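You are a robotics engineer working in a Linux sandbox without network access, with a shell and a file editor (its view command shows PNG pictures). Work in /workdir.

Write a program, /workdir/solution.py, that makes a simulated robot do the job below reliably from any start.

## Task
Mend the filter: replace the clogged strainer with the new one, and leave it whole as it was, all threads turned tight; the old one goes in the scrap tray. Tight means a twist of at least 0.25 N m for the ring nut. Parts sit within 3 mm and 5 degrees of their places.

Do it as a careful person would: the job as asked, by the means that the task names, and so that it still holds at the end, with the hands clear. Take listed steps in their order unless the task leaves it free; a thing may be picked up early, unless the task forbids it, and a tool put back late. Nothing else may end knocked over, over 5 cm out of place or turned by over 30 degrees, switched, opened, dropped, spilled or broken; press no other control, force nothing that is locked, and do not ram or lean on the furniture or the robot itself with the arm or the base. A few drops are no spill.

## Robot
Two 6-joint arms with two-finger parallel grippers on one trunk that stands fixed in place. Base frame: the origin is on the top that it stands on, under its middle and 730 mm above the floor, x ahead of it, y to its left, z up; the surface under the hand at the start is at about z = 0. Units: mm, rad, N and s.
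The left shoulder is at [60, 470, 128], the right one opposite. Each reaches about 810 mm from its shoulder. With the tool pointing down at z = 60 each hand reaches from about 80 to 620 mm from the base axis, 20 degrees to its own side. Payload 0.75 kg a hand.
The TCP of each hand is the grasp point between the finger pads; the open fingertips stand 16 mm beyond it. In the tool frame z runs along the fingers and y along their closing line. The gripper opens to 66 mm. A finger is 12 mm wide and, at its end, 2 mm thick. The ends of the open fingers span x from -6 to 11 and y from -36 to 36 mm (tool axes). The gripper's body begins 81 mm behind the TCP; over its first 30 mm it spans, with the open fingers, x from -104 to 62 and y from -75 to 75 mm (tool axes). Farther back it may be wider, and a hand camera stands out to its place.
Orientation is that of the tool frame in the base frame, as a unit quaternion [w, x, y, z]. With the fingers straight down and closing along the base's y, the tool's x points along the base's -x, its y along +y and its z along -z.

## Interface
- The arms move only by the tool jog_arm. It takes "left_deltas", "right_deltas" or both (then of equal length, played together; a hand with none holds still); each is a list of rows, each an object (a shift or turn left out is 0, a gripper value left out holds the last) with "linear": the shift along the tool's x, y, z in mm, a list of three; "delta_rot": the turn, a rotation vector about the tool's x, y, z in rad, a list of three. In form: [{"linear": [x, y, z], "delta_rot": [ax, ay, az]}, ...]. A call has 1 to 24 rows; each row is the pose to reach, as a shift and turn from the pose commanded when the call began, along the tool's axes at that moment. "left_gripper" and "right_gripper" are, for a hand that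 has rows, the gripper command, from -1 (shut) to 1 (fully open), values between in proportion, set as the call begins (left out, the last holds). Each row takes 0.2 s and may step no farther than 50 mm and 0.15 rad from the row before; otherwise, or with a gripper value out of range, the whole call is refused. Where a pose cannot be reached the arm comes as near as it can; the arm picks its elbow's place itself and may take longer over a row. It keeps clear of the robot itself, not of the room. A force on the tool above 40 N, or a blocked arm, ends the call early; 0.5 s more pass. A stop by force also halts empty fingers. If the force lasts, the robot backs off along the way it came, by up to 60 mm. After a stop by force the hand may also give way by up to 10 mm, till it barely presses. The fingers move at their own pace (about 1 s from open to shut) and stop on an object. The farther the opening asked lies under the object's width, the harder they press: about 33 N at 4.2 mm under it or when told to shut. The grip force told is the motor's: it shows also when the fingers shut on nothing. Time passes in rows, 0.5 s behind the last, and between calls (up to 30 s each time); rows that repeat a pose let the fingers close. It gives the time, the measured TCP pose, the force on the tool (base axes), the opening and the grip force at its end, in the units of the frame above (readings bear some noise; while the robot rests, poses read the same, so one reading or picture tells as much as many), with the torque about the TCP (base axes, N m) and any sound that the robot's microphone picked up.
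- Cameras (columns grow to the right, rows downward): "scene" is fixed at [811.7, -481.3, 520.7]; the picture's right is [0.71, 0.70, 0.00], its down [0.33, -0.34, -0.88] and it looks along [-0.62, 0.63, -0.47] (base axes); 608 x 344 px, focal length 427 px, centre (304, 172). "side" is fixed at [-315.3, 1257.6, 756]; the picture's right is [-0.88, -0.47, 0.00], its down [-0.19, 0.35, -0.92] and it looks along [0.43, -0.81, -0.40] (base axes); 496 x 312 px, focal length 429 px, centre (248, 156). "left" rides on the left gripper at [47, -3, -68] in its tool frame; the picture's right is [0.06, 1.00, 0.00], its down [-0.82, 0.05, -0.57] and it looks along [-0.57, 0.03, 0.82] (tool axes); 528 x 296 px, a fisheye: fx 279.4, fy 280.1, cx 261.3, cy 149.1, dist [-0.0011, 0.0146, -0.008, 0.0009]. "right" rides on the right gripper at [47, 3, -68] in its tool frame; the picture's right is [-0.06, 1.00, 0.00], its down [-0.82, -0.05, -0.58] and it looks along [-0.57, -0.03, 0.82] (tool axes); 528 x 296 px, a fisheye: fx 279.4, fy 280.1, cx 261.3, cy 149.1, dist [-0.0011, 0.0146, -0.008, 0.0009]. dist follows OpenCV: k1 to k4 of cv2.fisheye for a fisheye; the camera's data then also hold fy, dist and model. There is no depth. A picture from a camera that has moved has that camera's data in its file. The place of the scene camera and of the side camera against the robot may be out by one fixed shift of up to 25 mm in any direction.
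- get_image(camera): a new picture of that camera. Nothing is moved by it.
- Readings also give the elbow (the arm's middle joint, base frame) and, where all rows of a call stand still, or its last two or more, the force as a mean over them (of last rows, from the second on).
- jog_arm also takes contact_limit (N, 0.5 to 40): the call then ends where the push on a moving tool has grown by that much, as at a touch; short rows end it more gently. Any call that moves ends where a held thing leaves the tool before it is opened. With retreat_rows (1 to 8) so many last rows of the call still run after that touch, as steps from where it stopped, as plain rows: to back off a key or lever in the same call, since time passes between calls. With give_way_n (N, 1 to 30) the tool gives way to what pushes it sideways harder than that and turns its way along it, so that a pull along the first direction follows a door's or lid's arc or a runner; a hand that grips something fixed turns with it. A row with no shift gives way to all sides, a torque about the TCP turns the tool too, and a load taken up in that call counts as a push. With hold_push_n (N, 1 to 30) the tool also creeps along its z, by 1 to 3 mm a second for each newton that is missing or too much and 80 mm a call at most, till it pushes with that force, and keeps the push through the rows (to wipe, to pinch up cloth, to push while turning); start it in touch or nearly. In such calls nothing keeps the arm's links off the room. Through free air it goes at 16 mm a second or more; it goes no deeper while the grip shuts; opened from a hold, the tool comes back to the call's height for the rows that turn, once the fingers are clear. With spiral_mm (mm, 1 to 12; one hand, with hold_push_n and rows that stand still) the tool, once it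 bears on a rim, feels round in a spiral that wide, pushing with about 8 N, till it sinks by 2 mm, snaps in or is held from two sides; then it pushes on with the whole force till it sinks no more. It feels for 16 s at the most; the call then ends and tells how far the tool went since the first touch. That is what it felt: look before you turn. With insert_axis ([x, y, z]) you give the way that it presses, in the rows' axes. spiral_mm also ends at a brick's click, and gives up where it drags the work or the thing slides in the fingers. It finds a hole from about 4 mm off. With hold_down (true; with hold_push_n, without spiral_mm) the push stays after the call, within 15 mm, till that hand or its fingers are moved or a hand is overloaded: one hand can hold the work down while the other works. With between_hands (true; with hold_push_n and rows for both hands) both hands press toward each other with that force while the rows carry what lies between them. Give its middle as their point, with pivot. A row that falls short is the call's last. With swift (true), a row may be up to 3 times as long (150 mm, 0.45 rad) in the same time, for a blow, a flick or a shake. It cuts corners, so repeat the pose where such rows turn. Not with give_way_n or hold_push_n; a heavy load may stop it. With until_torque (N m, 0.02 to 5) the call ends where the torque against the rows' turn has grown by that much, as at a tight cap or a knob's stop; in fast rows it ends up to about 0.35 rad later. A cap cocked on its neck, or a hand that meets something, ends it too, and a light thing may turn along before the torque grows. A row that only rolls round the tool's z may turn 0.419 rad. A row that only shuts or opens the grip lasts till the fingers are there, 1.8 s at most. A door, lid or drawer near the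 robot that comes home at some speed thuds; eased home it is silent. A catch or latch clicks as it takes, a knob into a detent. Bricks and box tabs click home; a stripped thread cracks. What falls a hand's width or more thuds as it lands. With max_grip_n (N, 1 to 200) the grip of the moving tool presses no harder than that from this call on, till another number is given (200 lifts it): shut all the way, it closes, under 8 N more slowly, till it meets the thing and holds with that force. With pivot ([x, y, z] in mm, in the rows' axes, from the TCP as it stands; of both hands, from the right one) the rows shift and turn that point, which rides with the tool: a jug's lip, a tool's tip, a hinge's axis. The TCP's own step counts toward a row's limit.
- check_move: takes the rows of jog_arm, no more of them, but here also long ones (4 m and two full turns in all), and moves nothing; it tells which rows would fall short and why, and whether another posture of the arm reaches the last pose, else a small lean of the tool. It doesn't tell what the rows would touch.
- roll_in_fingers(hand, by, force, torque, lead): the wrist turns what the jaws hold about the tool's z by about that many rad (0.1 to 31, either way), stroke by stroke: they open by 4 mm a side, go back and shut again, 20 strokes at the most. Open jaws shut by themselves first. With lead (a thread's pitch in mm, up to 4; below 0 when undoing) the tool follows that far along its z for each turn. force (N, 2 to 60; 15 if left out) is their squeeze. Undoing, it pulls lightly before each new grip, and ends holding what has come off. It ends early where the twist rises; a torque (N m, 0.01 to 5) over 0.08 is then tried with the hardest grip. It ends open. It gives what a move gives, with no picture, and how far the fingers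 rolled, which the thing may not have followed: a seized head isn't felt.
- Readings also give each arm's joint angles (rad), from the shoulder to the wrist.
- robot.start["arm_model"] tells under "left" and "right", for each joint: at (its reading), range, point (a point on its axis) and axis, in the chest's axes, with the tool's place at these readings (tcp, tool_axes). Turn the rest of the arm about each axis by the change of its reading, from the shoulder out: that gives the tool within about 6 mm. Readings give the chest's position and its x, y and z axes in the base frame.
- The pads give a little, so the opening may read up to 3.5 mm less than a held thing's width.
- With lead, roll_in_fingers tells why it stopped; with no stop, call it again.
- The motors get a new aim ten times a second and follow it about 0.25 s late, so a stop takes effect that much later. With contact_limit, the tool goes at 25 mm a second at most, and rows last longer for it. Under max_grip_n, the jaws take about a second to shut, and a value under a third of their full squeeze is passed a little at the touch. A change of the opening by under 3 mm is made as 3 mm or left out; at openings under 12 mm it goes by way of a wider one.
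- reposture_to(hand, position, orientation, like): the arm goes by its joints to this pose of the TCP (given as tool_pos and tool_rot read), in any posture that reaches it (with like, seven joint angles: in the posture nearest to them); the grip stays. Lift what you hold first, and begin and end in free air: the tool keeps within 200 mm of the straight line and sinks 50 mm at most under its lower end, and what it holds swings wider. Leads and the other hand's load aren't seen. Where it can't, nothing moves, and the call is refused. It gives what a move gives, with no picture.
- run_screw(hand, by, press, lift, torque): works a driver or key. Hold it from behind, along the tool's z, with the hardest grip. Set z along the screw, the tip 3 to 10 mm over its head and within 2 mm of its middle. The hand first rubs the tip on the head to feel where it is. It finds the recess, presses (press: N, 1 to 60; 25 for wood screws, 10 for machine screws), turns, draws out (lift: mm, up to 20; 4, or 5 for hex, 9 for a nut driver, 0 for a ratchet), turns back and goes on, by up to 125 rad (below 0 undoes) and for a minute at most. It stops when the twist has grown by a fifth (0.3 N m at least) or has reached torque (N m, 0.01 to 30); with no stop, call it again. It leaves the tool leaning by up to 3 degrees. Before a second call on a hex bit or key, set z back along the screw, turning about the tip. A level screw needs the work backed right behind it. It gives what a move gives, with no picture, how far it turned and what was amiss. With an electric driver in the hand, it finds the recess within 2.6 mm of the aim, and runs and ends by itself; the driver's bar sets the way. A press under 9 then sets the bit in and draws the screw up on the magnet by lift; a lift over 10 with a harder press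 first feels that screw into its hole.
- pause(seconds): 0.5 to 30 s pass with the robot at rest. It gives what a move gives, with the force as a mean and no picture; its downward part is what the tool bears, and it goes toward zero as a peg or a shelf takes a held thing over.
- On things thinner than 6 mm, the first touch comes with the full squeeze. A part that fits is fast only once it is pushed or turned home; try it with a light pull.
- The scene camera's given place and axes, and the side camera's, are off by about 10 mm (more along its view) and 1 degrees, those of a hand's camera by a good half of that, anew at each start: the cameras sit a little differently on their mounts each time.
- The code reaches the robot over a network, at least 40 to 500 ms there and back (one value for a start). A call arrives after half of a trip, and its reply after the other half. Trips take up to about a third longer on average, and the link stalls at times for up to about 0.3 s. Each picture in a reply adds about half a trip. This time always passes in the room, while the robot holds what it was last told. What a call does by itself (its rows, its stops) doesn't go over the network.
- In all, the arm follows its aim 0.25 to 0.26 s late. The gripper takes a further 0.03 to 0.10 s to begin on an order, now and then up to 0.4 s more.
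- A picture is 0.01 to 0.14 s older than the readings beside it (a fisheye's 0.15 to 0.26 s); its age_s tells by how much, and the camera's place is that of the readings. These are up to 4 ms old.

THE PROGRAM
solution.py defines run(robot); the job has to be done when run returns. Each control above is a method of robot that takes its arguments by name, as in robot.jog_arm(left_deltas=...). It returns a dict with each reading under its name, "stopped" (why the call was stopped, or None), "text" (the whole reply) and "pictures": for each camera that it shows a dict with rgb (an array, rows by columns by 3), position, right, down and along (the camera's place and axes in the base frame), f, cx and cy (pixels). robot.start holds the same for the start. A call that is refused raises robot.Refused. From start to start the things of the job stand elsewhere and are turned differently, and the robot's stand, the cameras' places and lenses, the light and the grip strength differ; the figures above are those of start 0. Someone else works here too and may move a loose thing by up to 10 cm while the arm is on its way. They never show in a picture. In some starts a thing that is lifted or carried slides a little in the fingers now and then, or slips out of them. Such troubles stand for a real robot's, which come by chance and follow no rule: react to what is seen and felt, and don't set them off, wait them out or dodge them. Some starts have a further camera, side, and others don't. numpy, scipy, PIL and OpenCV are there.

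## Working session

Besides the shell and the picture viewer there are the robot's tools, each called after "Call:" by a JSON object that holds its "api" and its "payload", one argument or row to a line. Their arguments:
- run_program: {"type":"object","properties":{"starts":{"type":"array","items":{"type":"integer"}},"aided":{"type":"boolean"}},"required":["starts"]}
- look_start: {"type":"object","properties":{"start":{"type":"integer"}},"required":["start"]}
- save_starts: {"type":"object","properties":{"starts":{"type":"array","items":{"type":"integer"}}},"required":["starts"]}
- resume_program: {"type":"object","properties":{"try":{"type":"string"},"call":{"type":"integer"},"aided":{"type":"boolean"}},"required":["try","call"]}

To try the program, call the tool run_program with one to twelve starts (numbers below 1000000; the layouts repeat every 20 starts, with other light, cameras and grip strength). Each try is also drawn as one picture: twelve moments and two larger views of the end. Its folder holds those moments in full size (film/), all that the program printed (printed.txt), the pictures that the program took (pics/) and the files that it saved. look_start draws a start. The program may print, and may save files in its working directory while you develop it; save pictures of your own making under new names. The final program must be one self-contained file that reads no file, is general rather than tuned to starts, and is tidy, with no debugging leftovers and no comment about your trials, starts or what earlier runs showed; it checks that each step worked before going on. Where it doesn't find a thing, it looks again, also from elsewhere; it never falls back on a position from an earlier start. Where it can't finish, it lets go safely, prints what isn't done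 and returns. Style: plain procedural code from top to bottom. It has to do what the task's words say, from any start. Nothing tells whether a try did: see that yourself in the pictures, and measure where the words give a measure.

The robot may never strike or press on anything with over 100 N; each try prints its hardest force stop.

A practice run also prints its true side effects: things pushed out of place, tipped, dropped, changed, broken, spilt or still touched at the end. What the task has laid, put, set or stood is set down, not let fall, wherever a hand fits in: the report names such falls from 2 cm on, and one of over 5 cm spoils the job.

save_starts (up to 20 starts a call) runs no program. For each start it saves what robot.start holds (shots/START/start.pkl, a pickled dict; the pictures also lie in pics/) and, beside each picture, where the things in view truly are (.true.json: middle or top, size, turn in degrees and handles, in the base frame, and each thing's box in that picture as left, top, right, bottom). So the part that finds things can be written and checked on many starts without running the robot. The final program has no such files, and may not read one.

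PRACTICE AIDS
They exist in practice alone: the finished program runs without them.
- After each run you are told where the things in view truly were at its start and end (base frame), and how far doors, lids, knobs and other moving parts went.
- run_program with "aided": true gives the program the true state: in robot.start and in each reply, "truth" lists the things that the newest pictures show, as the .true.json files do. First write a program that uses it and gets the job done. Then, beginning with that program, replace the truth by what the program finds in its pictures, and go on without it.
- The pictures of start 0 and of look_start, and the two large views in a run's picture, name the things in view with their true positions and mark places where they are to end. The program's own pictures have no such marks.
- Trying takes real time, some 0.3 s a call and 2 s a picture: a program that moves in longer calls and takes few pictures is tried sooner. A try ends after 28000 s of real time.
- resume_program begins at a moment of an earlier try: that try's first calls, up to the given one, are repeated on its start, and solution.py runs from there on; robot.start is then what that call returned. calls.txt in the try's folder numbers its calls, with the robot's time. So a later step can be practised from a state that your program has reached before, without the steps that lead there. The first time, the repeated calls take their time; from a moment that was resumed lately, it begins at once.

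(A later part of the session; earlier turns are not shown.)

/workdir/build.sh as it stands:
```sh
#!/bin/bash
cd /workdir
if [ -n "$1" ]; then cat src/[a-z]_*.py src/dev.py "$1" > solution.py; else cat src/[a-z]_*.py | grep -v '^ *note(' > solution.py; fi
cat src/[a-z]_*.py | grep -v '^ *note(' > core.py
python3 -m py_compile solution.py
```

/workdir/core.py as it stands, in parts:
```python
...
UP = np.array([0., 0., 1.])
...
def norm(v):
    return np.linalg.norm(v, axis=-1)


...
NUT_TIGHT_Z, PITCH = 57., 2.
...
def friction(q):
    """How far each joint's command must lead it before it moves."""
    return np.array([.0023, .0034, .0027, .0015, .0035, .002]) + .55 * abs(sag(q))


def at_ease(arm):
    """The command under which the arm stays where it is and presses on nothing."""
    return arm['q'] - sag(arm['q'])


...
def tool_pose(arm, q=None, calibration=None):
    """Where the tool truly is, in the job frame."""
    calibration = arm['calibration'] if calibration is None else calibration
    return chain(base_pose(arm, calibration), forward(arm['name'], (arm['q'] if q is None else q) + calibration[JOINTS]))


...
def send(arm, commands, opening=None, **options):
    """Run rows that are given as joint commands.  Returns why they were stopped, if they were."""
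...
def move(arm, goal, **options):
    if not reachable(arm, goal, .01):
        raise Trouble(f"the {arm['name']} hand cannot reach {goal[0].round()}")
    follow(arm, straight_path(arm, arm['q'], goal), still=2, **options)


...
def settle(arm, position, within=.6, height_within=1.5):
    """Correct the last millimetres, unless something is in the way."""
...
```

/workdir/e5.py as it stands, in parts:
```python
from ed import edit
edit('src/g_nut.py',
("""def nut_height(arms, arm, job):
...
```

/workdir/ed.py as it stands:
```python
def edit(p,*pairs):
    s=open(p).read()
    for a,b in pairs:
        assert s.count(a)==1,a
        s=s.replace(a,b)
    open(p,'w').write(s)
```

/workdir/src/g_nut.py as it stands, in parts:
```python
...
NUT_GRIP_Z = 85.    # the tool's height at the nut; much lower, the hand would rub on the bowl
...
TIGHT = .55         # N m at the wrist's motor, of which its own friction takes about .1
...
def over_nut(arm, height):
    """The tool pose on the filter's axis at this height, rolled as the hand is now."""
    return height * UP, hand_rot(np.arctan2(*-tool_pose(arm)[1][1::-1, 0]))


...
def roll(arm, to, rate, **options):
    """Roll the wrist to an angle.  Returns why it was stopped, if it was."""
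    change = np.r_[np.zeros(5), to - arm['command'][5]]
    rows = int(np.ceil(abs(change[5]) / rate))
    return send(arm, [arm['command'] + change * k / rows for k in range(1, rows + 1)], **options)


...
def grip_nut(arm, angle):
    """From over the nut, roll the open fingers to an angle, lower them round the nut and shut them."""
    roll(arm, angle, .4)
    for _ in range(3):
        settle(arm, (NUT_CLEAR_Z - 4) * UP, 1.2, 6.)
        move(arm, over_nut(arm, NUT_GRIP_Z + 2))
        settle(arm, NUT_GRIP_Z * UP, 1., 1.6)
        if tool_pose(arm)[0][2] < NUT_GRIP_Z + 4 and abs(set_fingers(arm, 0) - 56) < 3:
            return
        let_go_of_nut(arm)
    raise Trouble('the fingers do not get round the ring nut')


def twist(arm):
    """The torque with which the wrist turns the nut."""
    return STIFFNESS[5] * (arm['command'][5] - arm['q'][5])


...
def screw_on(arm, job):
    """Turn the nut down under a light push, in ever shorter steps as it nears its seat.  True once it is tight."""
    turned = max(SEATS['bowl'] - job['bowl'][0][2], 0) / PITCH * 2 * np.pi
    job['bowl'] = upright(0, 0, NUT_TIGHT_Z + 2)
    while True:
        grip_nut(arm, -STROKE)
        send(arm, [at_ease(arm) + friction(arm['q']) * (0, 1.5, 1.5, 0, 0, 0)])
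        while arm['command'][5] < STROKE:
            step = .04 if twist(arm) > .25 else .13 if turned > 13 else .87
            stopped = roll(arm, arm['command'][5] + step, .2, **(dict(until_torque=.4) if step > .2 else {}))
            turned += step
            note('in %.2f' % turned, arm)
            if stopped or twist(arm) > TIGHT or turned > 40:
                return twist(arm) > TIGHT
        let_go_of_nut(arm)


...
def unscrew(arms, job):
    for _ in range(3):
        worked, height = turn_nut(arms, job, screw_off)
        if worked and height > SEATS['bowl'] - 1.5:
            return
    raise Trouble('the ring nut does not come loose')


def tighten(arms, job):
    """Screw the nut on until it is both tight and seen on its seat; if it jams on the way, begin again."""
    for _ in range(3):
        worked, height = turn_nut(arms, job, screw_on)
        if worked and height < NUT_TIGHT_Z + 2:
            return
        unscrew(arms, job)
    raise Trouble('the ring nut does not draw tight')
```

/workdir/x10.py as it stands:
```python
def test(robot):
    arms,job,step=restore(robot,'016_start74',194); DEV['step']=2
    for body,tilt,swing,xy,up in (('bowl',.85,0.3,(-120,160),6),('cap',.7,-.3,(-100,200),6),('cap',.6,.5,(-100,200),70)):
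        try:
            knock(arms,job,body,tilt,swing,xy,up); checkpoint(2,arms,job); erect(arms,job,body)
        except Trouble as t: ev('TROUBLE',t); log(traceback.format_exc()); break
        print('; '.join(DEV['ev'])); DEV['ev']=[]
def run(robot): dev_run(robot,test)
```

```bash
cd /workdir; grep -n "" runs/026_start70/log.txt | sed -n '85,175p' | cut -c1-220
```

```text
85:#439 in 19.43 q5 0.13 lag [-0.1 22.4  5.6  2.0  8.3  7.9] M 0.11 at [ 0.1  0.3 82.2] w 56.2 bowl[ 0.0  1.0 57.6] y-20 t0 glass[ 0.0  0.0 67.0] y-90 t0
86:#440 in 19.56 q5 0.25 lag [ 1.1 20.6  8.4 -1.1  5.0  8.6] M 0.09 at [ 0.1  0.3 82.1] w 56.2 bowl[ 0.0  1.0 57.6] y-27 t0 glass[ 0.0  0.0 67.0] y-90 t0
87:#441 in 19.69 q5 0.39 lag [ 1.1 21.9  5.9 -1.3  7.5  6.9] M 0.10 at [ 0.1  0.4 82.0] w 56.2 bowl[ 0.0  1.0 57.6] y-35 t0 glass[ 0.0  0.0 67.0] y-90 t0
88:#442 in 19.82 q5 0.52 lag [ 0.1 21.8  5.6  1.3  8.0 -0.6] M 0.09 at [ 0.1  0.4 81.9] w 56.2 bowl[ 0.0  1.0 57.6] y-43 t0 glass[ 0.0  0.0 67.0] y-90 t0
89:#443 in 19.95 q5 0.65 lag [ 0.6 21.4  6.4 -0.1  6.5  3.9] M 0.06 at [ 0.1  0.5 81.9] w 56.2 bowl[ 0.0  1.0 57.6] y-50 t0 glass[ 0.0  0.0 67.0] y-90 t0
90:#444 in 20.08 q5 0.78 lag [ 0.4 23.6  1.6  0.0 10.6  6.8] M 0.08 at [ 0.0  0.9 81.6] w 56.2 bowl[ 0.0  1.0 57.6] y-57 t0 glass[ 0.0  0.0 67.0] y-90 t0
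91:#445 in 20.21 q5 0.91 lag [ 0.1 23.1  2.3  0.7  9.7  2.1] M 0.05 at [ 0.0  0.9 81.6] w 56.2 bowl[ 0.0  1.0 57.6] y-65 t0 glass[ 0.0  0.0 67.0] y-90 t0
92:#446 in 20.34 q5 1.04 lag [-0.1 22.6  2.8  1.3  9.1  5.4] M 0.06 at [ 0.0  0.9 81.5] w 56.2 bowl[ 0.0  1.0 57.6] y-72 t0 glass[ 0.0  0.0 67.0] y-90 t0
93:#447 in 20.47 q5 1.17 lag [ 0.5 23.6  1.1 -0.2 11.1  3.9] M 0.05 at [ 0.0  0.9 81.5] w 56.2 bowl[ 0.0  1.0 57.6] y-80 t0 glass[ 0.0  0.0 67.0] y-90 t0
94:#448 in 20.60 q5 1.30 lag [ 0.1 23.5  1.0  0.4 10.8  4.2] M 0.04 at [ 0.0  1.0 81.4] w 56.2 bowl[ 0.0  1.0 57.6] y-87 t0 glass[ 0.0  0.0 67.0] y-90 t0
95:#449 in 20.73 q5 1.43 lag [-0.2 24.5 -0.7  1.3 12.9  6.4] M 0.04 at [ 0.0  1.0 81.4] w 56.2 bowl[ 0.0  1.0 57.6] y-95 t0 glass[ 0.0  0.0 67.0] y-90 t0
96:#450 in 20.86 q5 1.54 lag [ 0.3 24.2 -0.7 -0.1 13.0 19.4] M 0.19 at [ 0.0  1.0 81.3] w 56.2 bowl[ 0.0  1.0 56.6] y-102 t0 glass[ 0.0  0.0 67.0] y-90 t0
97:#451 in 20.99 q5 1.65 lag [-0.9 23.4  0.8  2.5 11.4 39.3] M 0.41 at [ 0.1  1.0 81.3] w 56.2 bowl[ 0.0  1.0 56.6] y-108 t0 glass[ 0.0  0.0 67.0] y-90 t0
98:#452 in 21.03 q5 1.68 lag [-0.7 21.8  3.2  2.1  8.5 57.2] M 0.49 at [ 0.1  1.0 81.2] w 56.2 bowl[ 0.0  1.0 56.6] y-109 t0 glass[ 0.0  0.0 67.0] y-90 t0
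99:#453 in 21.07 q5 1.70 lag [-0.7 21.7  3.3  2.2  8.3 68.6] M 0.66 at [ 0.1  1.0 81.2] w 56.2 bowl[ 0.0  1.0 56.6] y-111 t0 glass[ 0.0  0.0 67.0] y-90 t0
100:#454 in 21.11 q5 1.74 lag [-1.5 24.4 -1.7  3.5 14.2 77.1] M 0.75 at [ 0.2  1.1 81.1] w 56.2 bowl[ 0.0  1.0 56.6] y-112 t0 glass[ 0.0  0.0 67.0] y-90 t0
101:#455 in 21.15 q5 1.76 lag [-1.8 25.6 -3.8  4.4 16.9 88.3] M 0.90 at [ 0.2  1.1 81.1] w 56.2 bowl[ 0.0  1.0 56.6] y-114 t0 glass[ 0.0  0.0 67.0] y-90 t0
102:#456 in 21.19 q5 1.79 lag [ -1.9  25.5  -3.6   4.5  16.6 104.1] M 1.02 at [ 0.2  1.1 81.1] w 56.2 bowl[ 0.0  1.0 56.6] y-115 t0 glass[ 0.0  0.0 67.0] y-90 t0
103:#457 in 21.23 q5 1.83 lag [-2.9 22.5  1.3  4.1 12.6 98.9] M 1.00 at [ 0.9  1.0 81.0] w 56.6 bowl[ 0.0  1.0 56.6] y-116 t0 glass[ 0.0  0.0 67.0] y-90 t0
104:#458 in 21.27 q5 1.87 lag [ -4.9  21.3   4.0   4.3  10.8 102.8] M 0.97 at [ 1.9  1.1 81.2] w 56.6 bowl[ 0.0  1.0 56.6] y-116 t0 glass[ 0.0  0.0 67.0] y-90 t0
105:#459 in 21.31 q5 1.97 lag [-8.8 21.9  3.3  1.7 18.3 47.3] M 0.46 at [ 4.7  1.0 81.3] w 56.2 bowl[ 0.0  1.0 56.6] y-116 t0 glass[ 0.0  0.0 67.0] y-90 t0
106:#460 in 21.35 q5 1.99 lag [-7.9 22.9  1.1 -2.8 23.6 63.4] M 0.55 at [ 5.3  0.7 81.2] w 55.9 bowl[ 0.0  1.0 56.6] y-116 t0 glass[ 0.0  0.0 67.0] y-90 t0
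107:#461 in 21.39 q5 2.03 lag [-10.2  20.0   5.5  -0.5  21.2  64.5] M 0.65 at [ 6.2  0.5 81.0] w 55.5 bowl[ 0.0  1.0 56.6] y-116 t0 glass[ 0.0  0.0 67.0] y-90 t0
108:#462 in 21.43 q5 2.05 lag [-11.0  18.3   8.8  -2.1  20.4  78.1] M 0.73 at [ 7.1  0.2 81.1] w 55.1 bowl[ 0.0  1.0 56.6] y-116 t0 glass[ 0.0  0.0 67.0] y-90 t0
109:#463 in 21.47 q5 2.09 lag [-11.0  16.3  12.2  -3.6  19.8  86.4] M 0.81 at [ 7.7 -0.3 81.1] w 55.1 bowl[ 0.0  1.0 56.6] y-116 t0 glass[ 0.0  0.0 67.0] y-90 t0
110:#464 in 21.51 q5 2.13 lag [-14.0  16.4  11.6  -1.0  23.7  84.8] M 0.83 at [ 8.9 -0.4 81.0] w 54.8 bowl[ 0.0  1.0 56.6] y-116 t0 glass[ 0.0  0.0 67.0] y-90 t0
111:#465 in 21.55 q5 2.16 lag [-14.5  17.4  10.0  -1.4  27.0  96.3] M 0.98 at [ 9.3 -0.5 81.0] w 55.1 bowl[ 0.0  1.0 56.6] y-116 t0 glass[ 0.0  0.0 67.0] y-90 t0
112:#466 in 21.59 q5 2.19 lag [-16.7  15.6  13.4  -0.9  25.3  99.9] M 0.93 at [10.4 -0.5 81.1] w 55.1 bowl[ 0.0  1.0 56.6] y-116 t0 glass[ 0.0  0.0 67.0] y-90 t0
113:#467 in 21.63 q5 2.23 lag [-16.9  15.4  14.1  -2.0  25.7  99.9] M 0.93 at [10.8 -0.6 81.2] w 54.0 bowl[-1.0  2.0 56.6] y-116 t0 glass[-1.0  1.0 67.0] y-90 t0
114:#468 in 21.67 q5 2.33 lag [-16.5  14.4  15.8  -4.0  27.0  47.9] M 0.46 at [11.3 -1.1 81.2] w 51.4 bowl[-2.0  4.0 56.6] y-116 t0 glass[-2.0  3.0 67.0] y-90 t0
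115:#469 in 21.71 q5 2.36 lag [-17.1  13.2  17.9  -3.5  26.0  55.0] M 0.58 at [11.6 -1.3 81.2] w 50.7 bowl[-3.0  4.0 56.6] y-116 t0 glass[-2.0  4.0 67.0] y-90 t0
116:#470 in 21.75 q5 2.39 lag [-17.4  15.1  14.2  -5.1  31.7  62.5] M 0.58 at [12.1 -1.3 81.1] w 50.3 bowl[-3.0  4.0 56.6] y-116 t0 glass[-3.0  4.0 67.0] y-90 t0
117:#471 in 21.79 q5 2.42 lag [-17.3  13.9  15.8  -4.9  34.0  70.0] M 0.60 at [12.4 -2.1 81.0] w 49.6 bowl[-3.0  4.0 56.6] y-116 t0 glass[-3.0  4.0 67.0] y-90 t0
118:#472 in 21.83 q5 2.45 lag [-17.6  15.0  13.9  -4.3  34.8  82.9] M 0.79 at [12.3 -1.8 81.0] w 49.2 bowl[-3.0  5.0 56.6] y-116 t0 glass[-3.0  5.0 67.0] y-90 t0
119:#473 in 21.87 q5 2.51 lag [-16.5  14.6  15.1  -0.9  24.0  63.9] M 0.57 at [10.4 -0.7 81.1] w 48.1 bowl[-6.0  8.0 56.6] y-117 t0 glass[-6.0  7.0 67.0] y-90 t0
120:#474 in 21.91 q5 2.53 lag [-15.9  15.2  14.2  -2.2  25.7  83.9] M 0.78 at [10.4 -0.8 81.1] w 47.7 bowl[-7.0  8.0 56.6] y-117 t0 glass[-6.0  8.0 67.0] y-90 t0
121:#477   mv l 2 at [ -0.0   0.2 109.5] miss [-0.0  0.2 -0.5] 0.2 w 65.9 Fz -6.5 
122:#478 EVENT MOVED head [-10.0  11.0] [-28.0 -27.0] since 477
123:#479   mv l 1 at [ -3.6  -1.3 109.9] miss [-3.4 -1.6  3.9] 0.8 w 65.9 Fz 6.4 
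124:#480   mv l 1 at [ -4.2  -2.0 105.4] miss [-4.0 -2.5 -0.0] 0.3 w 65.9 Fz 6.4 
125:#481   mv l 1 at [ -3.7  -1.3 101.5] miss [-3.9 -1.3 -3.9] 0.7 w 65.9 Fz -0.2 
126:#482   mv l 1 at [ -3.0  -0.7 101.7] miss [-3.1 -0.9 -4.1] 0.6 w 65.9 Fz -5.6 
127:#483   mv l 1 at [-2.9 -0.5 99.4] miss [-2.9 -0.5 12.4] 1.5 w 65.9 Fz 7.6 
128:#484   mv l 1 at [-2.8 -0.8 99.1] miss [-2.7 -1.0 14.1] 1.7 w 65.9 Fz 14.2 
129:#487   mv l 1 at [ -1.6   0.4 109.5] miss [-1.6  0.4 -0.5] 0.3 w 65.9 Fz -4.6 
130:#488   mv l 1 at [ -1.4   0.1 109.4] miss [-1.4  0.1  3.4] 0.7 w 65.9 Fz 0.3 
131:#489   mv l 1 at [ -2.0  -0.8 105.9] miss [-2.2 -0.9 -0.1] 0.6 w 65.9 Fz 1.8 
132:#490   mv l 1 at [ -1.9  -0.9 105.9] miss [-2.0 -1.1  0.0] 0.3 w 65.9 Fz 5.2 
133:#491   mv l 1 at [ -1.8  -1.0 105.8] miss [-2.0 -1.1 -0.1] 0.3 w 65.9 Fz 4.0 
134:#492   mv l 1 at [ -1.8  -1.1 105.8] miss [-2.0 -1.0 -0.0] 0.3 w 65.9 Fz 6.0 
135:#493   mv l 1 at [ -1.7  -1.1 105.7] miss [-2.0 -1.0 -0.1] 0.3 w 65.9 Fz 4.3 
136:#494   mv l 1 at [ -1.6  -1.1 105.7] miss [-1.9 -0.9 -0.0] 0.3 w 65.9 Fz 3.6 
137:#495   mv l 1 at [ -1.5  -1.1 105.7] miss [-1.8 -0.9 -0.0] 0.2 w 65.9 Fz 2.6 
138:#496   mv l 2 at [-1.5 -1.3 99.2] miss [-1.5 -1.3 12.2] 1.6 w 65.9 Fz 18.7 
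139:#499   mv l 1 at [ -0.0   0.8 110.9] miss [-0.0  0.8  0.9] 0.3 w 65.9 Fz -1.7 
140:#500   mv l 2 at [ 0.2  0.1 99.1] miss [ 0.2  0.1 12.1] 1.5 w 65.9 Fz 19.6 
141:#503   mv l 1 at [  0.5   1.2 111.7] miss [0.5 1.2 1.7] 0.5 w 65.9 Fz -2.3 
142:#506   mv l 1 at [  1.0   0.7 110.6] miss [1.0 0.7 0.6] 0.3 w 65.9 Fz -1.5 
143:#508   mv l 2 at [  8.0  -6.0 123.9] miss [ 8.0 -6.0  5.9] 4.8 w 65.9 Fz 2.0 
144:#510   mv l 6 at [-14.5  55.8 155.0] miss [15.3 -7.5 33.0] 7.9 w 65.9 Fz 2.0 
145:#510 Traceback (most recent call last):
146:  File "solution.py", line 1278, in turn_nut
147:    worked = action(arm, job)
148:  File "solution.py", line 1441, in screw_on
149:    r=_screw_on(arm,job); ev('tight',r,'%.2f M%.2f'%(twist(arm),DEV['last'][arm['name']+'_moment'][2]),DEV['turned']); return r
150:  File "solution.py", line 1257, in screw_on
151:    grip_nut(arm, -STROKE)
152:    ~~~~~~~~^^^^^^^^^^^^^^
153:  File "solution.py", line 1230, in grip_nut
154:    raise Trouble('the fingers do not get round the ring nut')
155:<run_path>.Trouble: the fingers do not get round the ring nut
156:
157:During handling of the above exception, another exception occurred:
158:
159:Traceback (most recent call last):
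160:  File "solution.py", line 1456, in dev_run
161:    try: body(Spy(robot))
162:         ~~~~^^^^^^^^^^^^
163:  File "solution.py", line 1477, in test
164:    print(turn_nut(arms,job,screw_on))
165:          ~~~~~~~~^^^^^^^^^^^^^^^^^^^
166:  File "solution.py", line 1283, in turn_nut
167:    move(arm, beside_nut(arm))
168:    ~~~~^^^^^^^^^^^^^^^^^^^^^^
169:  File "solution.py", line 656, in move
170:    follow(arm, straight_path(arm, arm['q'], goal), still=2, **options)
171:    ~~~~~~^^^^^^^^^^^^^^^^^^^^^^^^^^^^^^^^^^^^^^^^^^^^^^^^^^^^^^^^^^^^^
172:  File "solution.py", line 1402, in follow
173:    try: _follow(arm,path,*a,**k)
174:         ~~~~~~~^^^^^^^^^^^^^^^^^
175:  File "solution.py", line 640, in follow
```

View /workdir/runs/026_start70/film.png

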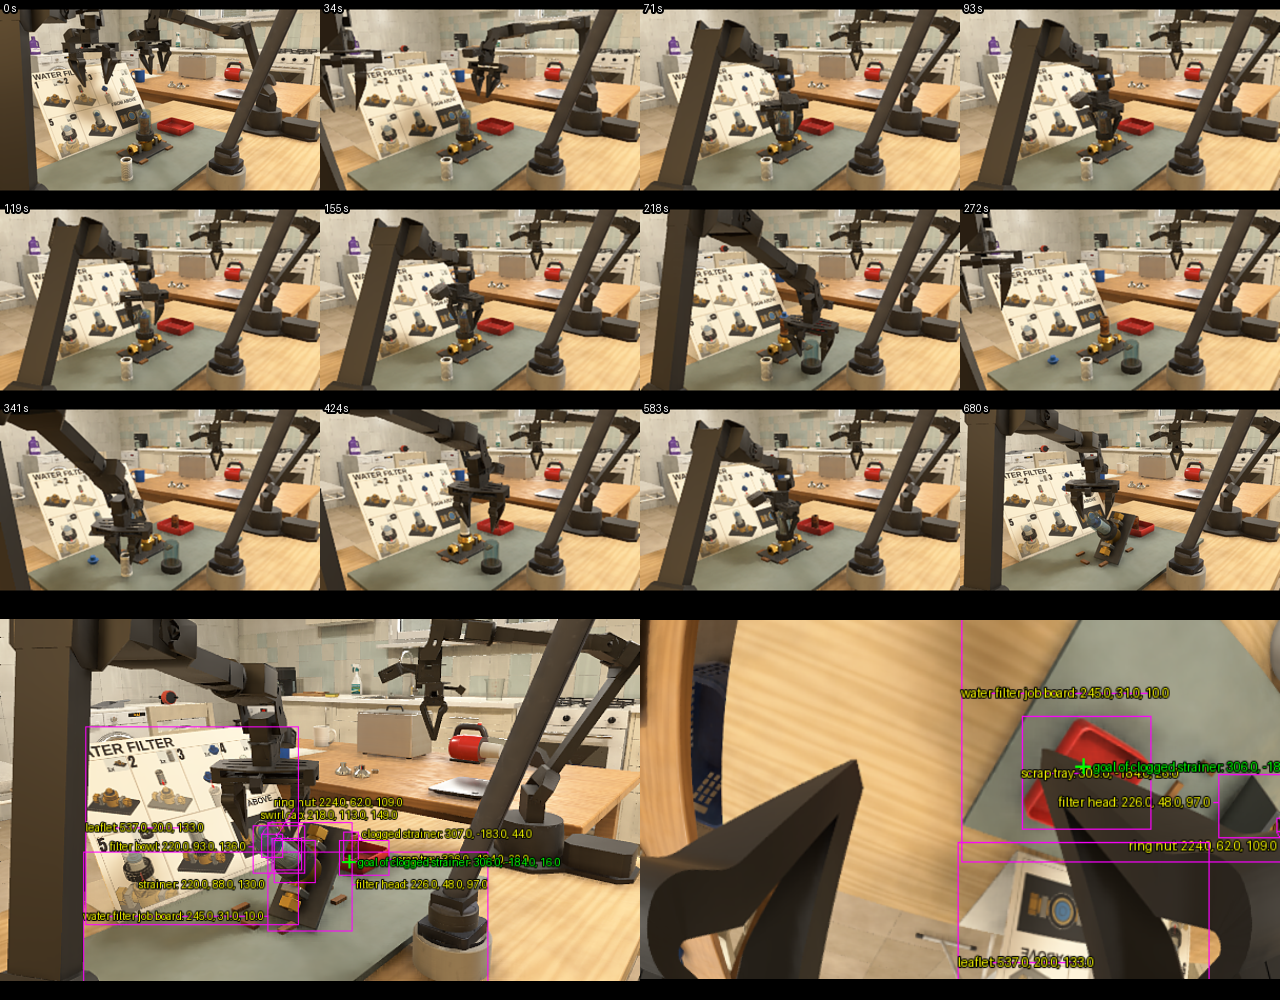

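```bash
cd /workdir; grep -n "" runs/026_start70/log.txt | sed -n '1,84p' | cut -c1-150; for r in runs/025_*; do echo $r; grep -E "^#[0-9]+ (in|unscrewed)" $r/log.txt | sed -E 's/.*at \[([^]]*)\].*/\1/' | awk '{printf "%s ", $3} END {print ""}'; done
```

```text
1:#339   mv l 8 at [-28.9  63.8 123.3] miss [1.0 0.5 1.3] 0.2 w 65.9 Fz 4.2 
2:#340 look 0 l True at [-28.7  63.8 123.4] corr [ 0.1 -0.1  0.1] [0.0 0.0 0.0]
3:#340 spot bowl True [-0.1  0.5 63.4] bowl[ 0.0  0.0 63.6] y-44 t0
4:#340 nut_height 63.377556194435066 bowl[ 0.0  0.0 63.6] y-44 t0
5:#341   mv l 5 at [  1.2   1.0 118.9] miss [1.2 1.0 0.9] 0.4 w 65.9 Fz -2.2 
6:#342   mv l 1 at [  0.8   0.7 118.9] miss [1.0 0.4 0.0] 0.2 w 65.9 Fz -1.8 
7:#343 look 1 l True at [  0.9   0.7 118.9] corr [ 0.0 -0.0 -0.1] [-0.0  0.0  0.0]
8:#345   mv l 1 at [ -0.0  -0.4 108.9] miss [ 0.3 -0.5  2.9] 0.4 w 65.9 Fz 1.7 
9:#346   mv l 2 at [-0.8 -0.6 86.0] miss [-0.8 -0.6 -1.0] 0.1 w 65.9 Fz 2.8 
10:#347   mv l 1 at [-0.4  0.3 85.2] miss [-0.5  0.5 -0.8] 0.2 w 65.9 Fz 3.3 
11:#350 in 1.88 q5 -1.73 lag [-1.0 22.5  8.9  1.8  4.3  2.7] M 0.04 at [ 0.7  0.1 84.5] w 56.2 bowl[ 0.0  0.0 63.6] y-94 t0 glass[ 0.0 -1.0 67.0] y-90
12:#351 in 2.75 q5 -0.86 lag [-0.7 21.9  9.5  1.7  5.0  7.1] M 0.05 at [ 0.7 -0.2 84.4] w 56.2 bowl[ 0.0  0.0 62.6] y-144 t0 glass[ 0.0 -1.0 67.0] y-9
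13:#352 in 3.62 q5 0.01 lag [ 1.6 21.8  8.4 -1.8  6.7  8.7] M 0.02 at [ 0.3 -0.4 84.0] w 56.2 bowl[ 0.0  0.0 62.6] y166 t0 glass[ 0.0 -1.0 67.0] y-90 
14:#353 in 4.49 q5 0.88 lag [ 2.3 19.9  8.9 -1.0  4.6  3.6] M 0.02 at [-0.3 -0.3 83.2] w 55.9 bowl[ 0.0  0.0 62.6] y116 t0 glass[ 0.0 -1.0 67.0] y-90 
15:#354 in 5.36 q5 1.75 lag [ 1.9 17.9  9.7 -1.6  4.2  6.6] M 0.03 at [ 0.0 -0.2 82.4] w 55.9 bowl[ 0.0  0.0 61.6] y66 t0 glass[ 0.0 -1.0 67.0] y-90 t
16:#355 in 6.23 q5 2.62 lag [ 1.8 18.0  8.5 -2.0  5.5  6.8] M 0.06 at [ 0.1 -0.1 82.1] w 55.9 bowl[ 0.0  0.0 61.6] y16 t0 glass[ 0.0 -1.0 67.0] y-90 t
17:#358   mv l 2 at [  0.5   0.6 108.9] miss [ 0.5  0.6 -1.1] 0.3 w 65.9 Fz -5.6 
18:#360   mv l 1 at [ -0.2   0.7 106.7] miss [-0.2  0.7  0.7] 0.4 w 65.9 Fz 2.6 
19:#361   mv l 2 at [-0.2 -0.2 88.8] miss [-0.2 -0.2  1.8] 0.1 w 65.9 Fz 4.1 
20:#362   mv l 1 at [-0.6  0.7 85.2] miss [-0.3  0.6  0.4] 0.4 w 65.9 Fz 4.0 
21:#365 in 7.10 q5 -1.73 lag [ 0.1 23.1  6.4 -2.1  8.8  6.2] M 0.05 at [ 0.9  0.9 83.7] w 57.0 bowl[ 0.0  0.0 61.6] y-32 t0 glass[ 0.0  0.0 67.0] y-89
22:#366 in 7.97 q5 -0.86 lag [-0.7 20.9  9.6  1.1  8.8  6.7] M 0.03 at [ 1.0  0.1 83.5] w 57.0 bowl[ 0.0  0.0 61.6] y-82 t0 glass[ 0.0  0.0 67.0] y-89
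23:#367 in 8.84 q5 0.01 lag [ 1.8 20.7  9.2 -1.1  9.7  1.5] M 0.01 at [ 0.3 -0.3 83.3] w 57.0 bowl[ 0.0  0.0 60.6] y-132 t0 glass[ 0.0  0.0 67.0] y-89
24:#368 in 9.71 q5 0.88 lag [ 3.0 20.6  7.7  0.2 11.4  5.6] M 0.06 at [-0.5 -0.6 82.8] w 56.6 bowl[ 0.0  0.0 60.6] y178 t0 glass[ 0.0  0.0 67.0] y-89 
25:#369 in 10.58 q5 1.75 lag [ 2.3 17.8 10.7  1.0  4.5  1.6] M 0.00 at [-0.6  0.1 82.3] w 56.6 bowl[ 0.0  0.0 60.6] y128 t0 glass[ 0.0  0.0 67.0] y-89
26:#370 in 11.45 q5 2.62 lag [ 2.1 19.6  7.1  0.9  5.5  5.5] M 0.09 at [-0.8  0.8 82.1] w 56.6 bowl[ 0.0  0.0 59.6] y78 t0 glass[ 0.0  0.0 67.0] y-89 
27:#373   mv l 2 at [  2.7   2.1 108.9] miss [ 2.7  2.1 -1.1] 0.2 w 65.9 Fz -5.5 
28:#375   mv l 1 at [  1.2  -0.0 109.3] miss [1.1 0.1 3.1] 0.6 w 65.9 Fz 2.3 
29:#376   mv l 2 at [ 0.3 -0.1 88.9] miss [ 0.3 -0.1  1.9] 0.4 w 65.9 Fz 4.2 
30:#377   mv l 1 at [-0.3  0.8 83.3] miss [-0.5  0.6 -1.6] 0.3 w 65.9 Fz 2.3 
31:#378   mv l 1 at [ 0.1 -0.4 86.4] miss [ 0.0 -0.5  1.4] 0.3 w 65.9 Fz -2.1 
32:#381 in 12.32 q5 -1.73 lag [ 0.4 23.8  7.0  1.1  2.1  1.5] M 0.07 at [-0.7 -0.1 86.4] w 56.6 bowl[ 0.0  0.0 59.6] y29 t0 glass[ 0.0  0.0 67.0] y-89
33:#382 in 13.19 q5 -0.86 lag [-0.5 23.0  6.9  1.3 -0.7  4.7] M 0.05 at [-0.6  0.6 86.0] w 56.6 bowl[ 0.0  0.0 59.6] y-21 t0 glass[ 0.0  0.0 67.0] y-8
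34:#383 in 13.32 q5 -0.74 lag [-0.9 22.9  7.1  2.2 -1.3  6.4] M 0.07 at [-0.6  0.7 86.0] w 56.6 bowl[ 0.0  0.0 59.6] y-28 t0 glass[ 0.0  0.0 67.0] y-8
35:#384 in 13.45 q5 -0.60 lag [-1.5 22.6  7.6  3.0 -2.2  2.2] M 0.00 at [-0.5  0.8 86.0] w 56.6 bowl[ 0.0  0.0 59.6] y-36 t0 glass[ 0.0  0.0 67.0] y-8
36:#385 in 13.58 q5 -0.47 lag [-1.3 23.4  6.0  2.4 -0.7  0.9] M 0.05 at [-0.5  0.9 85.9] w 56.6 bowl[ 0.0  0.0 59.6] y-44 t0 glass[ 0.0  0.0 67.0] y-8
37:#386 in 13.71 q5 -0.35 lag [-2.4 22.0  8.3  4.5 -3.7  9.7] M 0.07 at [-0.4  1.0 85.9] w 56.6 bowl[ 0.0  0.0 59.6] y-51 t0 glass[ 0.0  0.0 67.0] y-8
38:#387 in 13.84 q5 -0.22 lag [-1.3 23.0  6.7  1.0 -2.0 10.0] M 0.08 at [-0.3  1.1 85.9] w 56.6 bowl[ 0.0  0.0 59.6] y-58 t0 glass[ 0.0  0.0 67.0] y-8
39:#388 in 13.97 q5 -0.09 lag [-0.9 22.1  7.6  0.1 -3.7  9.1] M 0.09 at [-0.4  1.2 85.7] w 56.6 bowl[ 0.0  0.0 59.6] y-66 t0 glass[ 0.0  0.0 67.0] y-8
40:#389 in 14.10 q5 0.04 lag [-1.4 21.9  7.9  0.8 -4.3  7.3] M 0.10 at [-0.3  1.3 85.7] w 56.6 bowl[ 0.0  0.0 59.6] y-73 t0 glass[ 0.0  0.0 67.0] y-89
41:#390 in 14.23 q5 0.17 lag [-0.0 21.2  8.8 -3.2 -5.1  9.2] M 0.12 at [-0.2  1.3 85.6] w 56.6 bowl[ 0.0  0.0 59.6] y-81 t0 glass[ 0.0  0.0 67.0] y-89
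42:#391 in 14.36 q5 0.30 lag [-0.5 21.1  8.9 -2.6 -5.4 10.5] M 0.12 at [-0.1  1.4 85.6] w 56.6 bowl[ 0.0  0.0 59.6] y-88 t0 glass[ 0.0  0.0 67.0] y-89
43:#392 in 14.49 q5 0.43 lag [-0.1 21.4  8.1 -4.7 -4.1  9.8] M 0.07 at [ 0.1  1.4 85.5] w 56.6 bowl[ 0.0  0.0 59.6] y-96 t0 glass[ 0.0  0.0 67.0] y-89
44:#393 in 14.62 q5 0.56 lag [ 0.2 22.7  5.1 -4.6 -0.7 10.0] M 0.12 at [-0.1  1.4 85.3] w 56.6 bowl[ 0.0  0.0 58.6] y-103 t0 glass[ 0.0  0.0 67.0] y-8
45:#394 in 14.75 q5 0.69 lag [ 0.6 22.0  6.0 -5.9 -1.5 10.0] M 0.11 at [ 0.0  1.4 85.2] w 56.6 bowl[ 0.0  0.0 58.6] y-111 t0 glass[ 0.0  0.0 67.0] y-8
46:#395 in 14.88 q5 0.82 lag [-0.1 21.4  6.3 -5.2 -1.4 11.6] M 0.08 at [ 0.2  1.4 85.0] w 56.6 bowl[ 0.0  0.0 58.6] y-118 t0 glass[ 0.0  0.0 67.0] y-8
47:#396 in 15.01 q5 0.95 lag [-0.7 20.9  6.8 -4.5 -1.6 10.4] M 0.08 at [ 0.4  1.4 84.9] w 56.6 bowl[ 0.0  0.0 58.6] y-126 t0 glass[ 0.0  0.0 67.0] y-9
48:#397 in 15.14 q5 1.08 lag [-0.6 20.8  7.3 -5.9 -2.2 12.8] M 0.14 at [ 0.6  1.5 85.0] w 56.6 bowl[ 0.0  0.0 58.6] y-133 t0 glass[ 0.0  0.0 67.0] y-9
49:#398 in 15.27 q5 1.21 lag [-2.0 20.1  8.7 -3.1 -3.0 11.0] M 0.08 at [ 0.8  1.4 85.0] w 56.6 bowl[ 0.0  0.0 58.6] y-141 t0 glass[ 0.0  0.0 67.0] y-9
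50:#399 in 15.40 q5 1.34 lag [-2.4 20.7  7.2 -2.2 -0.5  9.3] M 0.04 at [ 0.9  1.3 84.9] w 56.6 bowl[ 0.0  0.0 58.6] y-148 t0 glass[ 0.0  0.0 67.0] y-9
51:#400 in 15.53 q5 1.47 lag [-2.0 20.2  8.1 -3.5 -0.9  8.4] M 0.06 at [ 1.0  1.2 84.9] w 56.6 bowl[ 0.0  0.0 58.6] y-156 t0 glass[ 0.0  0.0 67.0] y-9
52:#401 in 15.66 q5 1.60 lag [-1.6 19.8  8.7 -4.8 -1.0  9.0] M 0.05 at [ 1.1  1.1 84.9] w 56.6 bowl[ 0.0  0.0 58.6] y-163 t0 glass[ 0.0  0.0 67.0] y-9
53:#402 in 15.79 q5 1.73 lag [-2.1 19.2 10.1 -3.4 -0.0 10.3] M 0.05 at [ 1.3  0.6 85.0] w 56.6 bowl[ 0.0  0.0 58.6] y-170 t0 glass[ 0.0  0.0 67.0] y-9
54:#403 in 15.92 q5 1.86 lag [-1.9 20.5  7.8 -3.7  3.2  9.8] M 0.04 at [ 1.3  0.5 85.0] w 56.6 bowl[ 0.0  0.0 58.6] y-178 t0 glass[ 0.0  0.0 67.0] y-9
55:#404 in 16.05 q5 1.99 lag [-1.6 20.0  8.3 -4.5  3.7  6.1] M 0.08 at [ 1.4  0.3 84.9] w 56.6 bowl[ 0.0  0.0 58.6] y174 t0 glass[ 0.0  0.0 67.0] y-90
56:#405 in 16.18 q5 2.13 lag [-1.9 19.5  9.2 -3.4  3.2  3.4] M 0.04 at [ 1.4  0.2 84.9] w 56.6 bowl[ 0.0  0.0 58.6] y167 t0 glass[ 0.0  0.0 67.0] y-90
57:#406 in 16.31 q5 2.25 lag [-2.3 19.2  9.4 -2.3  3.0  6.4] M 0.04 at [ 1.4  0.2 84.8] w 56.6 bowl[ 0.0  0.0 58.6] y160 t0 glass[ 0.0  0.0 67.0] y-90
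58:#407 in 16.44 q5 2.38 lag [-2.5 20.6  6.7 -1.7  6.7  6.5] M 0.04 at [ 1.4  0.1 84.7] w 56.6 bowl[ 0.0  0.0 58.6] y152 t0 glass[ 0.0  0.0 67.0] y-90
59:#408 in 16.57 q5 2.51 lag [-1.4 19.6  8.4 -3.5  5.4 10.8] M 0.06 at [ 1.3 -0.1 84.7] w 56.6 bowl[ 0.0  0.0 58.6] y145 t0 glass[ 0.0  0.0 67.0] y-90
60:#409 in 16.70 q5 2.65 lag [-1.6 21.2  5.5 -2.4  9.0  5.4] M 0.04 at [ 1.2 -0.2 84.7] w 56.2 bowl[ 0.0  0.0 58.6] y137 t0 glass[ 0.0  0.0 67.0] y-90
61:#412   mv l 2 at [ -0.0  -0.2 109.1] miss [-0.0 -0.2 -0.9] 0.3 w 65.9 Fz -5.4 
62:#414   mv l 1 at [ -0.2  -0.3 110.1] miss [0.1 0.1 3.8] 0.7 w 65.9 Fz 2.3 
63:#415   mv l 2 at [-0.3 -0.5 88.7] miss [-0.3 -0.5  1.7] 0.3 w 65.9 Fz 3.6 
64:#416   mv l 1 at [ 0.4  0.7 83.6] miss [ 0.4  0.7 -1.5] 0.2 w 65.9 Fz 0.6 
65:#419 in 16.83 q5 -2.47 lag [-0.6 24.7  5.9  1.5  6.0 -0.1] M 0.04 at [ 0.3  0.7 83.4] w 56.6 bowl[ 0.0  0.0 58.6] y130 t0 glass[ 0.0  0.0 67.0] y-9
66:#420 in 16.96 q5 -2.34 lag [-0.2 23.7  7.2  0.2  4.7  0.6] M 0.07 at [ 0.4  0.7 83.3] w 56.6 bowl[ 0.0  0.0 58.6] y122 t0 glass[ 0.0  0.0 67.0] y-9
67:#421 in 17.09 q5 -2.21 lag [ 0.4 24.6  5.6 -1.5  6.6  3.9] M 0.06 at [ 0.4  0.7 83.3] w 56.6 bowl[ 0.0  0.0 58.6] y115 t0 glass[ 0.0  0.0 67.0] y-9
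68:#422 in 17.22 q5 -2.08 lag [ 0.2 23.8  6.6 -0.8  5.9  2.8] M 0.06 at [ 0.4  0.6 83.2] w 56.6 bowl[ 0.0  0.0 58.6] y107 t0 glass[ 0.0  0.0 67.0] y-9
69:#423 in 17.35 q5 -1.95 lag [-0.1 24.9  4.8 -0.0  8.1  0.8] M 0.05 at [ 0.4  0.6 83.2] w 56.6 bowl[ 0.0  0.0 58.6] y100 t0 glass[ 0.0  0.0 67.0] y-9
70:#424 in 17.48 q5 -1.82 lag [-0.6 24.2  5.5  0.7  7.4  1.6] M 0.03 at [ 0.5  0.6 83.1] w 56.6 bowl[ 0.0  0.0 58.6] y92 t0 glass[ 0.0  0.0 67.0] y-90
71:#425 in 17.61 q5 -1.69 lag [-0.9 24.9  4.4  1.8  9.3  6.4] M 0.09 at [ 0.5  0.5 83.1] w 56.6 bowl[ 0.0  0.0 58.6] y85 t0 glass[ 0.0  0.0 67.0] y-90
72:#426 in 17.74 q5 -1.56 lag [-0.4 24.7  4.7  0.6  8.9  7.2] M 0.02 at [ 0.5  0.5 83.1] w 56.6 bowl[ 0.0  0.0 57.6] y78 t0 glass[ 0.0  0.0 67.0] y-90
73:#427 in 17.87 q5 -1.43 lag [-0.9 23.9  5.1  1.4  8.7  4.3] M 0.05 at [ 0.6  0.5 82.8] w 56.6 bowl[ 0.0  0.0 57.6] y70 t0 glass[ 0.0  0.0 67.0] y-90
74:#428 in 18.00 q5 -1.30 lag [-1.2 23.4  5.9  2.2  7.7  4.8] M 0.10 at [ 0.6  0.5 82.8] w 56.6 bowl[ 0.0  0.0 57.6] y63 t0 glass[ 0.0  0.0 67.0] y-90
75:#429 in 18.13 q5 -1.17 lag [-0.6 23.6  5.3  1.0  8.3  5.4] M 0.03 at [ 0.5  0.5 82.7] w 56.6 bowl[ 0.0  0.0 57.6] y55 t0 glass[ 0.0  0.0 67.0] y-90
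76:#430 in 18.26 q5 -1.04 lag [-0.4 24.6  3.2  0.9 11.5  1.5] M 0.06 at [ 0.5  0.4 82.6] w 56.6 bowl[ 0.0  0.0 57.6] y47 t0 glass[ 0.0  0.0 67.0] y-90
77:#431 in 18.39 q5 -0.91 lag [-0.8 24.1  3.7  1.7 10.8  4.5] M 0.08 at [ 0.5  0.4 82.5] w 56.6 bowl[ 0.0  0.0 57.6] y40 t0 glass[ 0.0  0.0 67.0] y-90
78:#432 in 18.52 q5 -0.78 lag [ 0.2 23.4  4.9 -0.3  9.2  6.7] M 0.05 at [ 0.4  0.4 82.5] w 56.6 bowl[ 0.0  0.0 57.6] y33 t0 glass[ 0.0  0.0 67.0] y-90
79:#433 in 18.65 q5 -0.65 lag [-0.6 21.7  7.5  2.0  6.5  6.6] M 0.06 at [ 0.4  0.3 82.4] w 56.6 bowl[ 0.0  0.0 57.6] y25 t0 glass[ 0.0  0.0 67.0] y-90
80:#434 in 18.78 q5 -0.52 lag [-0.1 22.3  6.2  1.1  7.9  4.8] M 0.08 at [ 0.3  0.3 82.3] w 56.6 bowl[ 0.0  0.0 57.6] y18 t0 glass[ 0.0  0.0 67.0] y-90
81:#435 in 18.91 q5 -0.39 lag [-0.3 21.6  7.8  1.8  6.4  2.9] M 0.04 at [ 0.3  0.2 82.4] w 56.6 bowl[ 0.0  0.0 57.6] y10 t0 glass[ 0.0  0.0 67.0] y-90
82:#436 in 19.04 q5 -0.26 lag [ 0.2 22.3  6.4  1.1  7.8  5.3] M 0.09 at [ 0.2  0.2 82.4] w 56.6 bowl[ 0.0  0.0 57.6] y3 t0 glass[ 0.0  0.0 67.0] y-90 
83:#437 in 19.17 q5 -0.13 lag [-0.2 22.1  6.5  1.8  7.4  5.0] M 0.09 at [ 0.2  0.3 82.3] w 56.2 bowl[ 0.0  0.0 57.6] y-5 t0 glass[ 0.0  0.0 67.0] y-90
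84:#438 in 19.30 q5 -0.00 lag [ 0.0 22.7  5.0  1.3  9.2  3.5] M 0.09 at [ 0.2  0.3 82.2] w 56.2 bowl[ 0.0  1.0 57.6] y-13 t0 glass[ 0.0  0.0 67.0] y-9
runs/025_start67
87.3 87.3 85.5 87.0 86.2 82.8 82.3 82.0 81.6 81.3 80.7 83.2 83.0 82.7 82.1 81.4 81.3 83.7 83.4 83.3 83.2 83.0 82.9 82.8 82.8 82.5 82.4 82.2 82.2 82.1 82.1 82.0 82.0 81.9 81.9 81.9 81.8 81.8 81.8 81.7 85.8 85.7 85.4 85.4 85.3 85.3 85.2 85.1 85.0 85.0 84.9 84.9 84.9 84.9 84.9 84.8 84.7 84.7 84.6 84.6 84.5 84.4 84.4 84.4 84.3 84.2 84.0 84.0 83.9 83.8 83.8 83.7 83.7 83.7 83.6 
runs/025_start70
84.5 85.0 88.0 86.1 88.3 85.5 85.2 85.0 84.4 84.1 83.9 84.7 84.6 84.4 83.6 83.3 83.1 83.8 83.5 82.9 82.9 82.8 82.8 82.7 82.6 82.5 82.4 82.3 82.2 82.2 82.1 82.0 82.0 82.0 81.9 81.9 81.8 81.8 81.8 82.0 84.2 84.1 84.1 84.0 84.0 84.0 83.9 83.9 84.1 84.1 84.0 84.0 83.9 83.9 83.8 83.8 83.6 83.5 83.5 83.4 83.4 83.3 83.2 83.5 83.4 83.4 83.3 83.3 83.2 83.2 83.2 83.2 83.2 83.1 
runs/025_start71
86.3 85.2 86.8 86.1 84.5 84.1 83.8 83.3 83.0 82.8 82.5 84.9 84.7 84.3 84.0 83.7 83.3 84.5 84.4 84.4 84.3 84.3 84.2 84.2 84.1 84.1 84.0 84.0 84.0 83.8 83.8 83.7 83.7 83.7 83.6 83.6 83.5 83.5 83.4 83.4 83.3 83.4 83.4 83.3 83.2 83.2 83.1 83.1 83.0 83.0 82.9 82.9 84.4 84.3 84.2 84.1 84.2 84.0 84.0 83.9 83.9 83.8 83.8 83.8 83.7 83.7 83.7 83.6 83.6 83.5 83.2 83.2 83.1 83.0 83.0 83.0 82.9 82.9 82.8 82.7 82.5 82.5 82.5 82.4 82.4 82.5 82.4 82.1 82.0 81.8 
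```

```bash
cd /workdir; python3 - <<'E'
from ed import edit
edit('src/g_nut.py',
('''    """From over the nut, roll the open fingers to an angle, lower them round the nut and shut them."""
    roll(arm, angle, .4)
''','''    """From over the nut, roll the open fingers to an angle, lower them round the nut and shut them.
    The hand will ride up or down with the nut, so it begins a little lower or higher."""
    height = NUT_GRIP_Z - np.sign(angle)
    roll(arm, angle, .4)
'''),
('''        move(arm, over_nut(arm, NUT_GRIP_Z + 2))
        settle(arm, NUT_GRIP_Z * UP, 1., 1.6)
        if tool_pose(arm)[0][2] < NUT_GRIP_Z + 4 and''','''        move(arm, over_nut(arm, height + 2))
        settle(arm, height * UP, 1., 1.6)
        if tool_pose(arm)[0][2] < height + 3.5 and'''),
('''        send(arm, [at_ease(arm) + friction(arm['q']) * (0, 1.5, 1.5, 0, 0, 0)])
''','''        send(arm, [at_ease(arm) + friction(arm['q']) * (0, 1.5, 1.5, 0, 0, 0)])
        most = 0.
'''),
('''            turned += step
''','''            turned, most = turned + step, max(most, twist(arm))
'''),
('''            if stopped or twist(arm) > TIGHT or turned > 40:
                return twist(arm) > TIGHT
''','''            slipping = most > .35 and (twist(arm) < most - .15 or norm(tool_pose(arm)[0][:2]) > 4)
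            if stopped or slipping or most > TIGHT or turned > 40:
                return most > TIGHT - .1
'''),
('''        if worked and height < NUT_TIGHT_Z + 2:
            return
        unscrew(arms, job)
''','''        if height > NUT_TIGHT_Z + 2:
            unscrew(arms, job)
        elif worked:
            return
'''))
E
./build.sh x10.py; cat runs/020_start74/printed.txt; grep -n "checkpoint" runs/020_start74/log.txt runs/019_start74/log.txt
```

```text
#215 DROP bowl from [-138.0  197.0   52.0]; #220 found bowl 2; #220 -> bowl[-132.0  189.0   29.6] y57 t90; #220 seen [-131.7  189.1   29.2] 95.0; #237 slid bowl None; #273 slid bowl [ -1.0  -1.3 -20.4]; #285 end bowl[-140.0  120.0   12.6] y34 t0
#304 DROP cap from [-19.0 240.0  32.0]; #309 found cap 2; #309 -> cap[-20.0 241.0  12.0] y-66 t0; #309 seen [-18.9 241.1  11.5] 0.0; #309 end cap[-20.0 241.0  12.0] y-66 t0
3 carries; #326 DROP cap from [-99.0 200.0  95.0]; #331 found cap 2; #331 -> cap[-92.0 198.0  94.0] y-57 t32(old); #331 seen [-142.0  215.3   11.3] 180.0; #331 TROUBLE no arm can take the swirl cap where it lies
runs/020_start74/log.txt:36:#220 checkpoint 2
runs/020_start74/log.txt:37:#220 checkpoint 2
runs/020_start74/log.txt:76:#253 checkpoint 2
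runs/020_start74/log.txt:148:#309 checkpoint 2
runs/020_start74/log.txt:181:#331 checkpoint 2
runs/020_start74/log.txt:182:#331 checkpoint 2
runs/020_start74/log.txt:187:    knock(arms,job,body,tilt,swing,xy,up); checkpoint(2,arms,job); erect(arms,job,body)
runs/020_start74/log.txt:193:    checkpoint(2,arms,job); log('CARRY',body,aim); DEV['carries']+=1; return _carry(arms,job,body,aim)
runs/019_start74/log.txt:35:#220 checkpoint 2
runs/019_start74/log.txt:36:#220 checkpoint 2
runs/019_start74/log.txt:102:    knock(arms,job,body,tilt,swing,xy); checkpoint(2,arms,job); erect(arms,job,body)
runs/019_start74/log.txt:147:    knock(arms,job,body,tilt,swing,xy); checkpoint(2,arms,job); erect(arms,job,body)
```

Call:
{"api": "resume_program", "payload": {
  "try": "016_start74",
  "call": 194,
  "aided": true
}}

```text
start 74: the program ran to its end; ended at 619 s after 271 calls; force stops 0; side effects: none; picture: runs/027_start74/film.png
truly, at the start (base frame, mm): strainer middle [457.0, 68.0, 40.0], turned -71.0 degrees; swirl cap middle [375.0, 70.0, 132.0], turned -90.0 degrees; filter bowl middle [375.0, 70.0, 109.0], turned -90.0 degrees; ring nut middle [375.0, 70.0, 67.0], turned -90.0 degrees; clogged strainer middle [375.0, 70.0, 101.0], turned -90.0 degrees; scrap tray top [415.0, -145.0, 16.0], turned -90.0 degrees; filter head middle [375.0, 70.0, 49.0], turned -90.0 degrees; scrap tray middle [415.0, -145.0, 26.0], turned -90.0 degrees; water filter job board middle [355.0, 70.0, 10.0], turned -90.0 degrees; leaflet middle [637.0, 70.0, 133.0], turned -90.0 degrees
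truly, at the end (base frame, mm): strainer middle [457.0, 68.0, 40.0], turned -71.0 degrees; swirl cap middle [221.0, 322.0, 25.0], turned -157.0 degrees; filter bowl middle [235.0, 188.0, 54.0], turned -15.0 degrees; ring nut middle [235.0, 188.0, 23.0], turned 38.0 degrees; clogged strainer middle [415.0, -147.0, 44.0], turned -91.0 degrees; scrap tray top [415.0, -145.0, 16.0], turned -90.0 degrees; water filter job board middle [355.0, 70.0, 10.0], turned -90.0 degrees; filter head middle [375.0, 70.0, 49.0], turned -90.0 degrees; scrap tray middle [415.0, -145.0, 26.0], turned -90.0 degrees
#217 DROP bowl from [-138.0  199.0   50.0]; #222 found bowl 2; #222 -> bowl[-134.0  188.0   29.6] y68 t92; #222 seen [-133.9  188.8   29.6] 92.0; #238 slid bowl None; #241 slid bowl [ -1.0  -1.7 -10.6]; #253 now 0.0 bowl[-140.0  118.0   12.6] y38 t0; #253 end bowl[-140.0  118.0   12.6] y38 t0
#272 DROP cap from [-19.0 238.0  30.0]; #277 found cap 2; #277 -> cap[-20.0 239.0  12.0] y-81 t0; #277 seen [-19.7 238.9  11.3] 0.0; #277 end cap[-20.0 239.0  12.0] y-81 t0
#303 DROP cap from [-98.0 200.0  93.0]; #308 found cap 2; #308 -> cap[-156.0  218.0   13.0] y-128 t125; #308 seen [-156.0  218.3   11.9] 123.0; #341 now 123.0 cap[-155.0  253.0   13.0] y-154 t124; #371 now 123.0 cap[-155.0  251.0   13.0] y-156 t124; #407 now 123.0 cap[-154.0  252.0   13.0] y-155 t124; #436 now 123.0 cap[-154.0  252.0   13.0] y-156 t124; #465 now 123.0 cap[-154.0  252.0   13.0] y-157 t124; #465 end cap[-154.0  252.0   13.0] y-157 t124
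6 carries;
```

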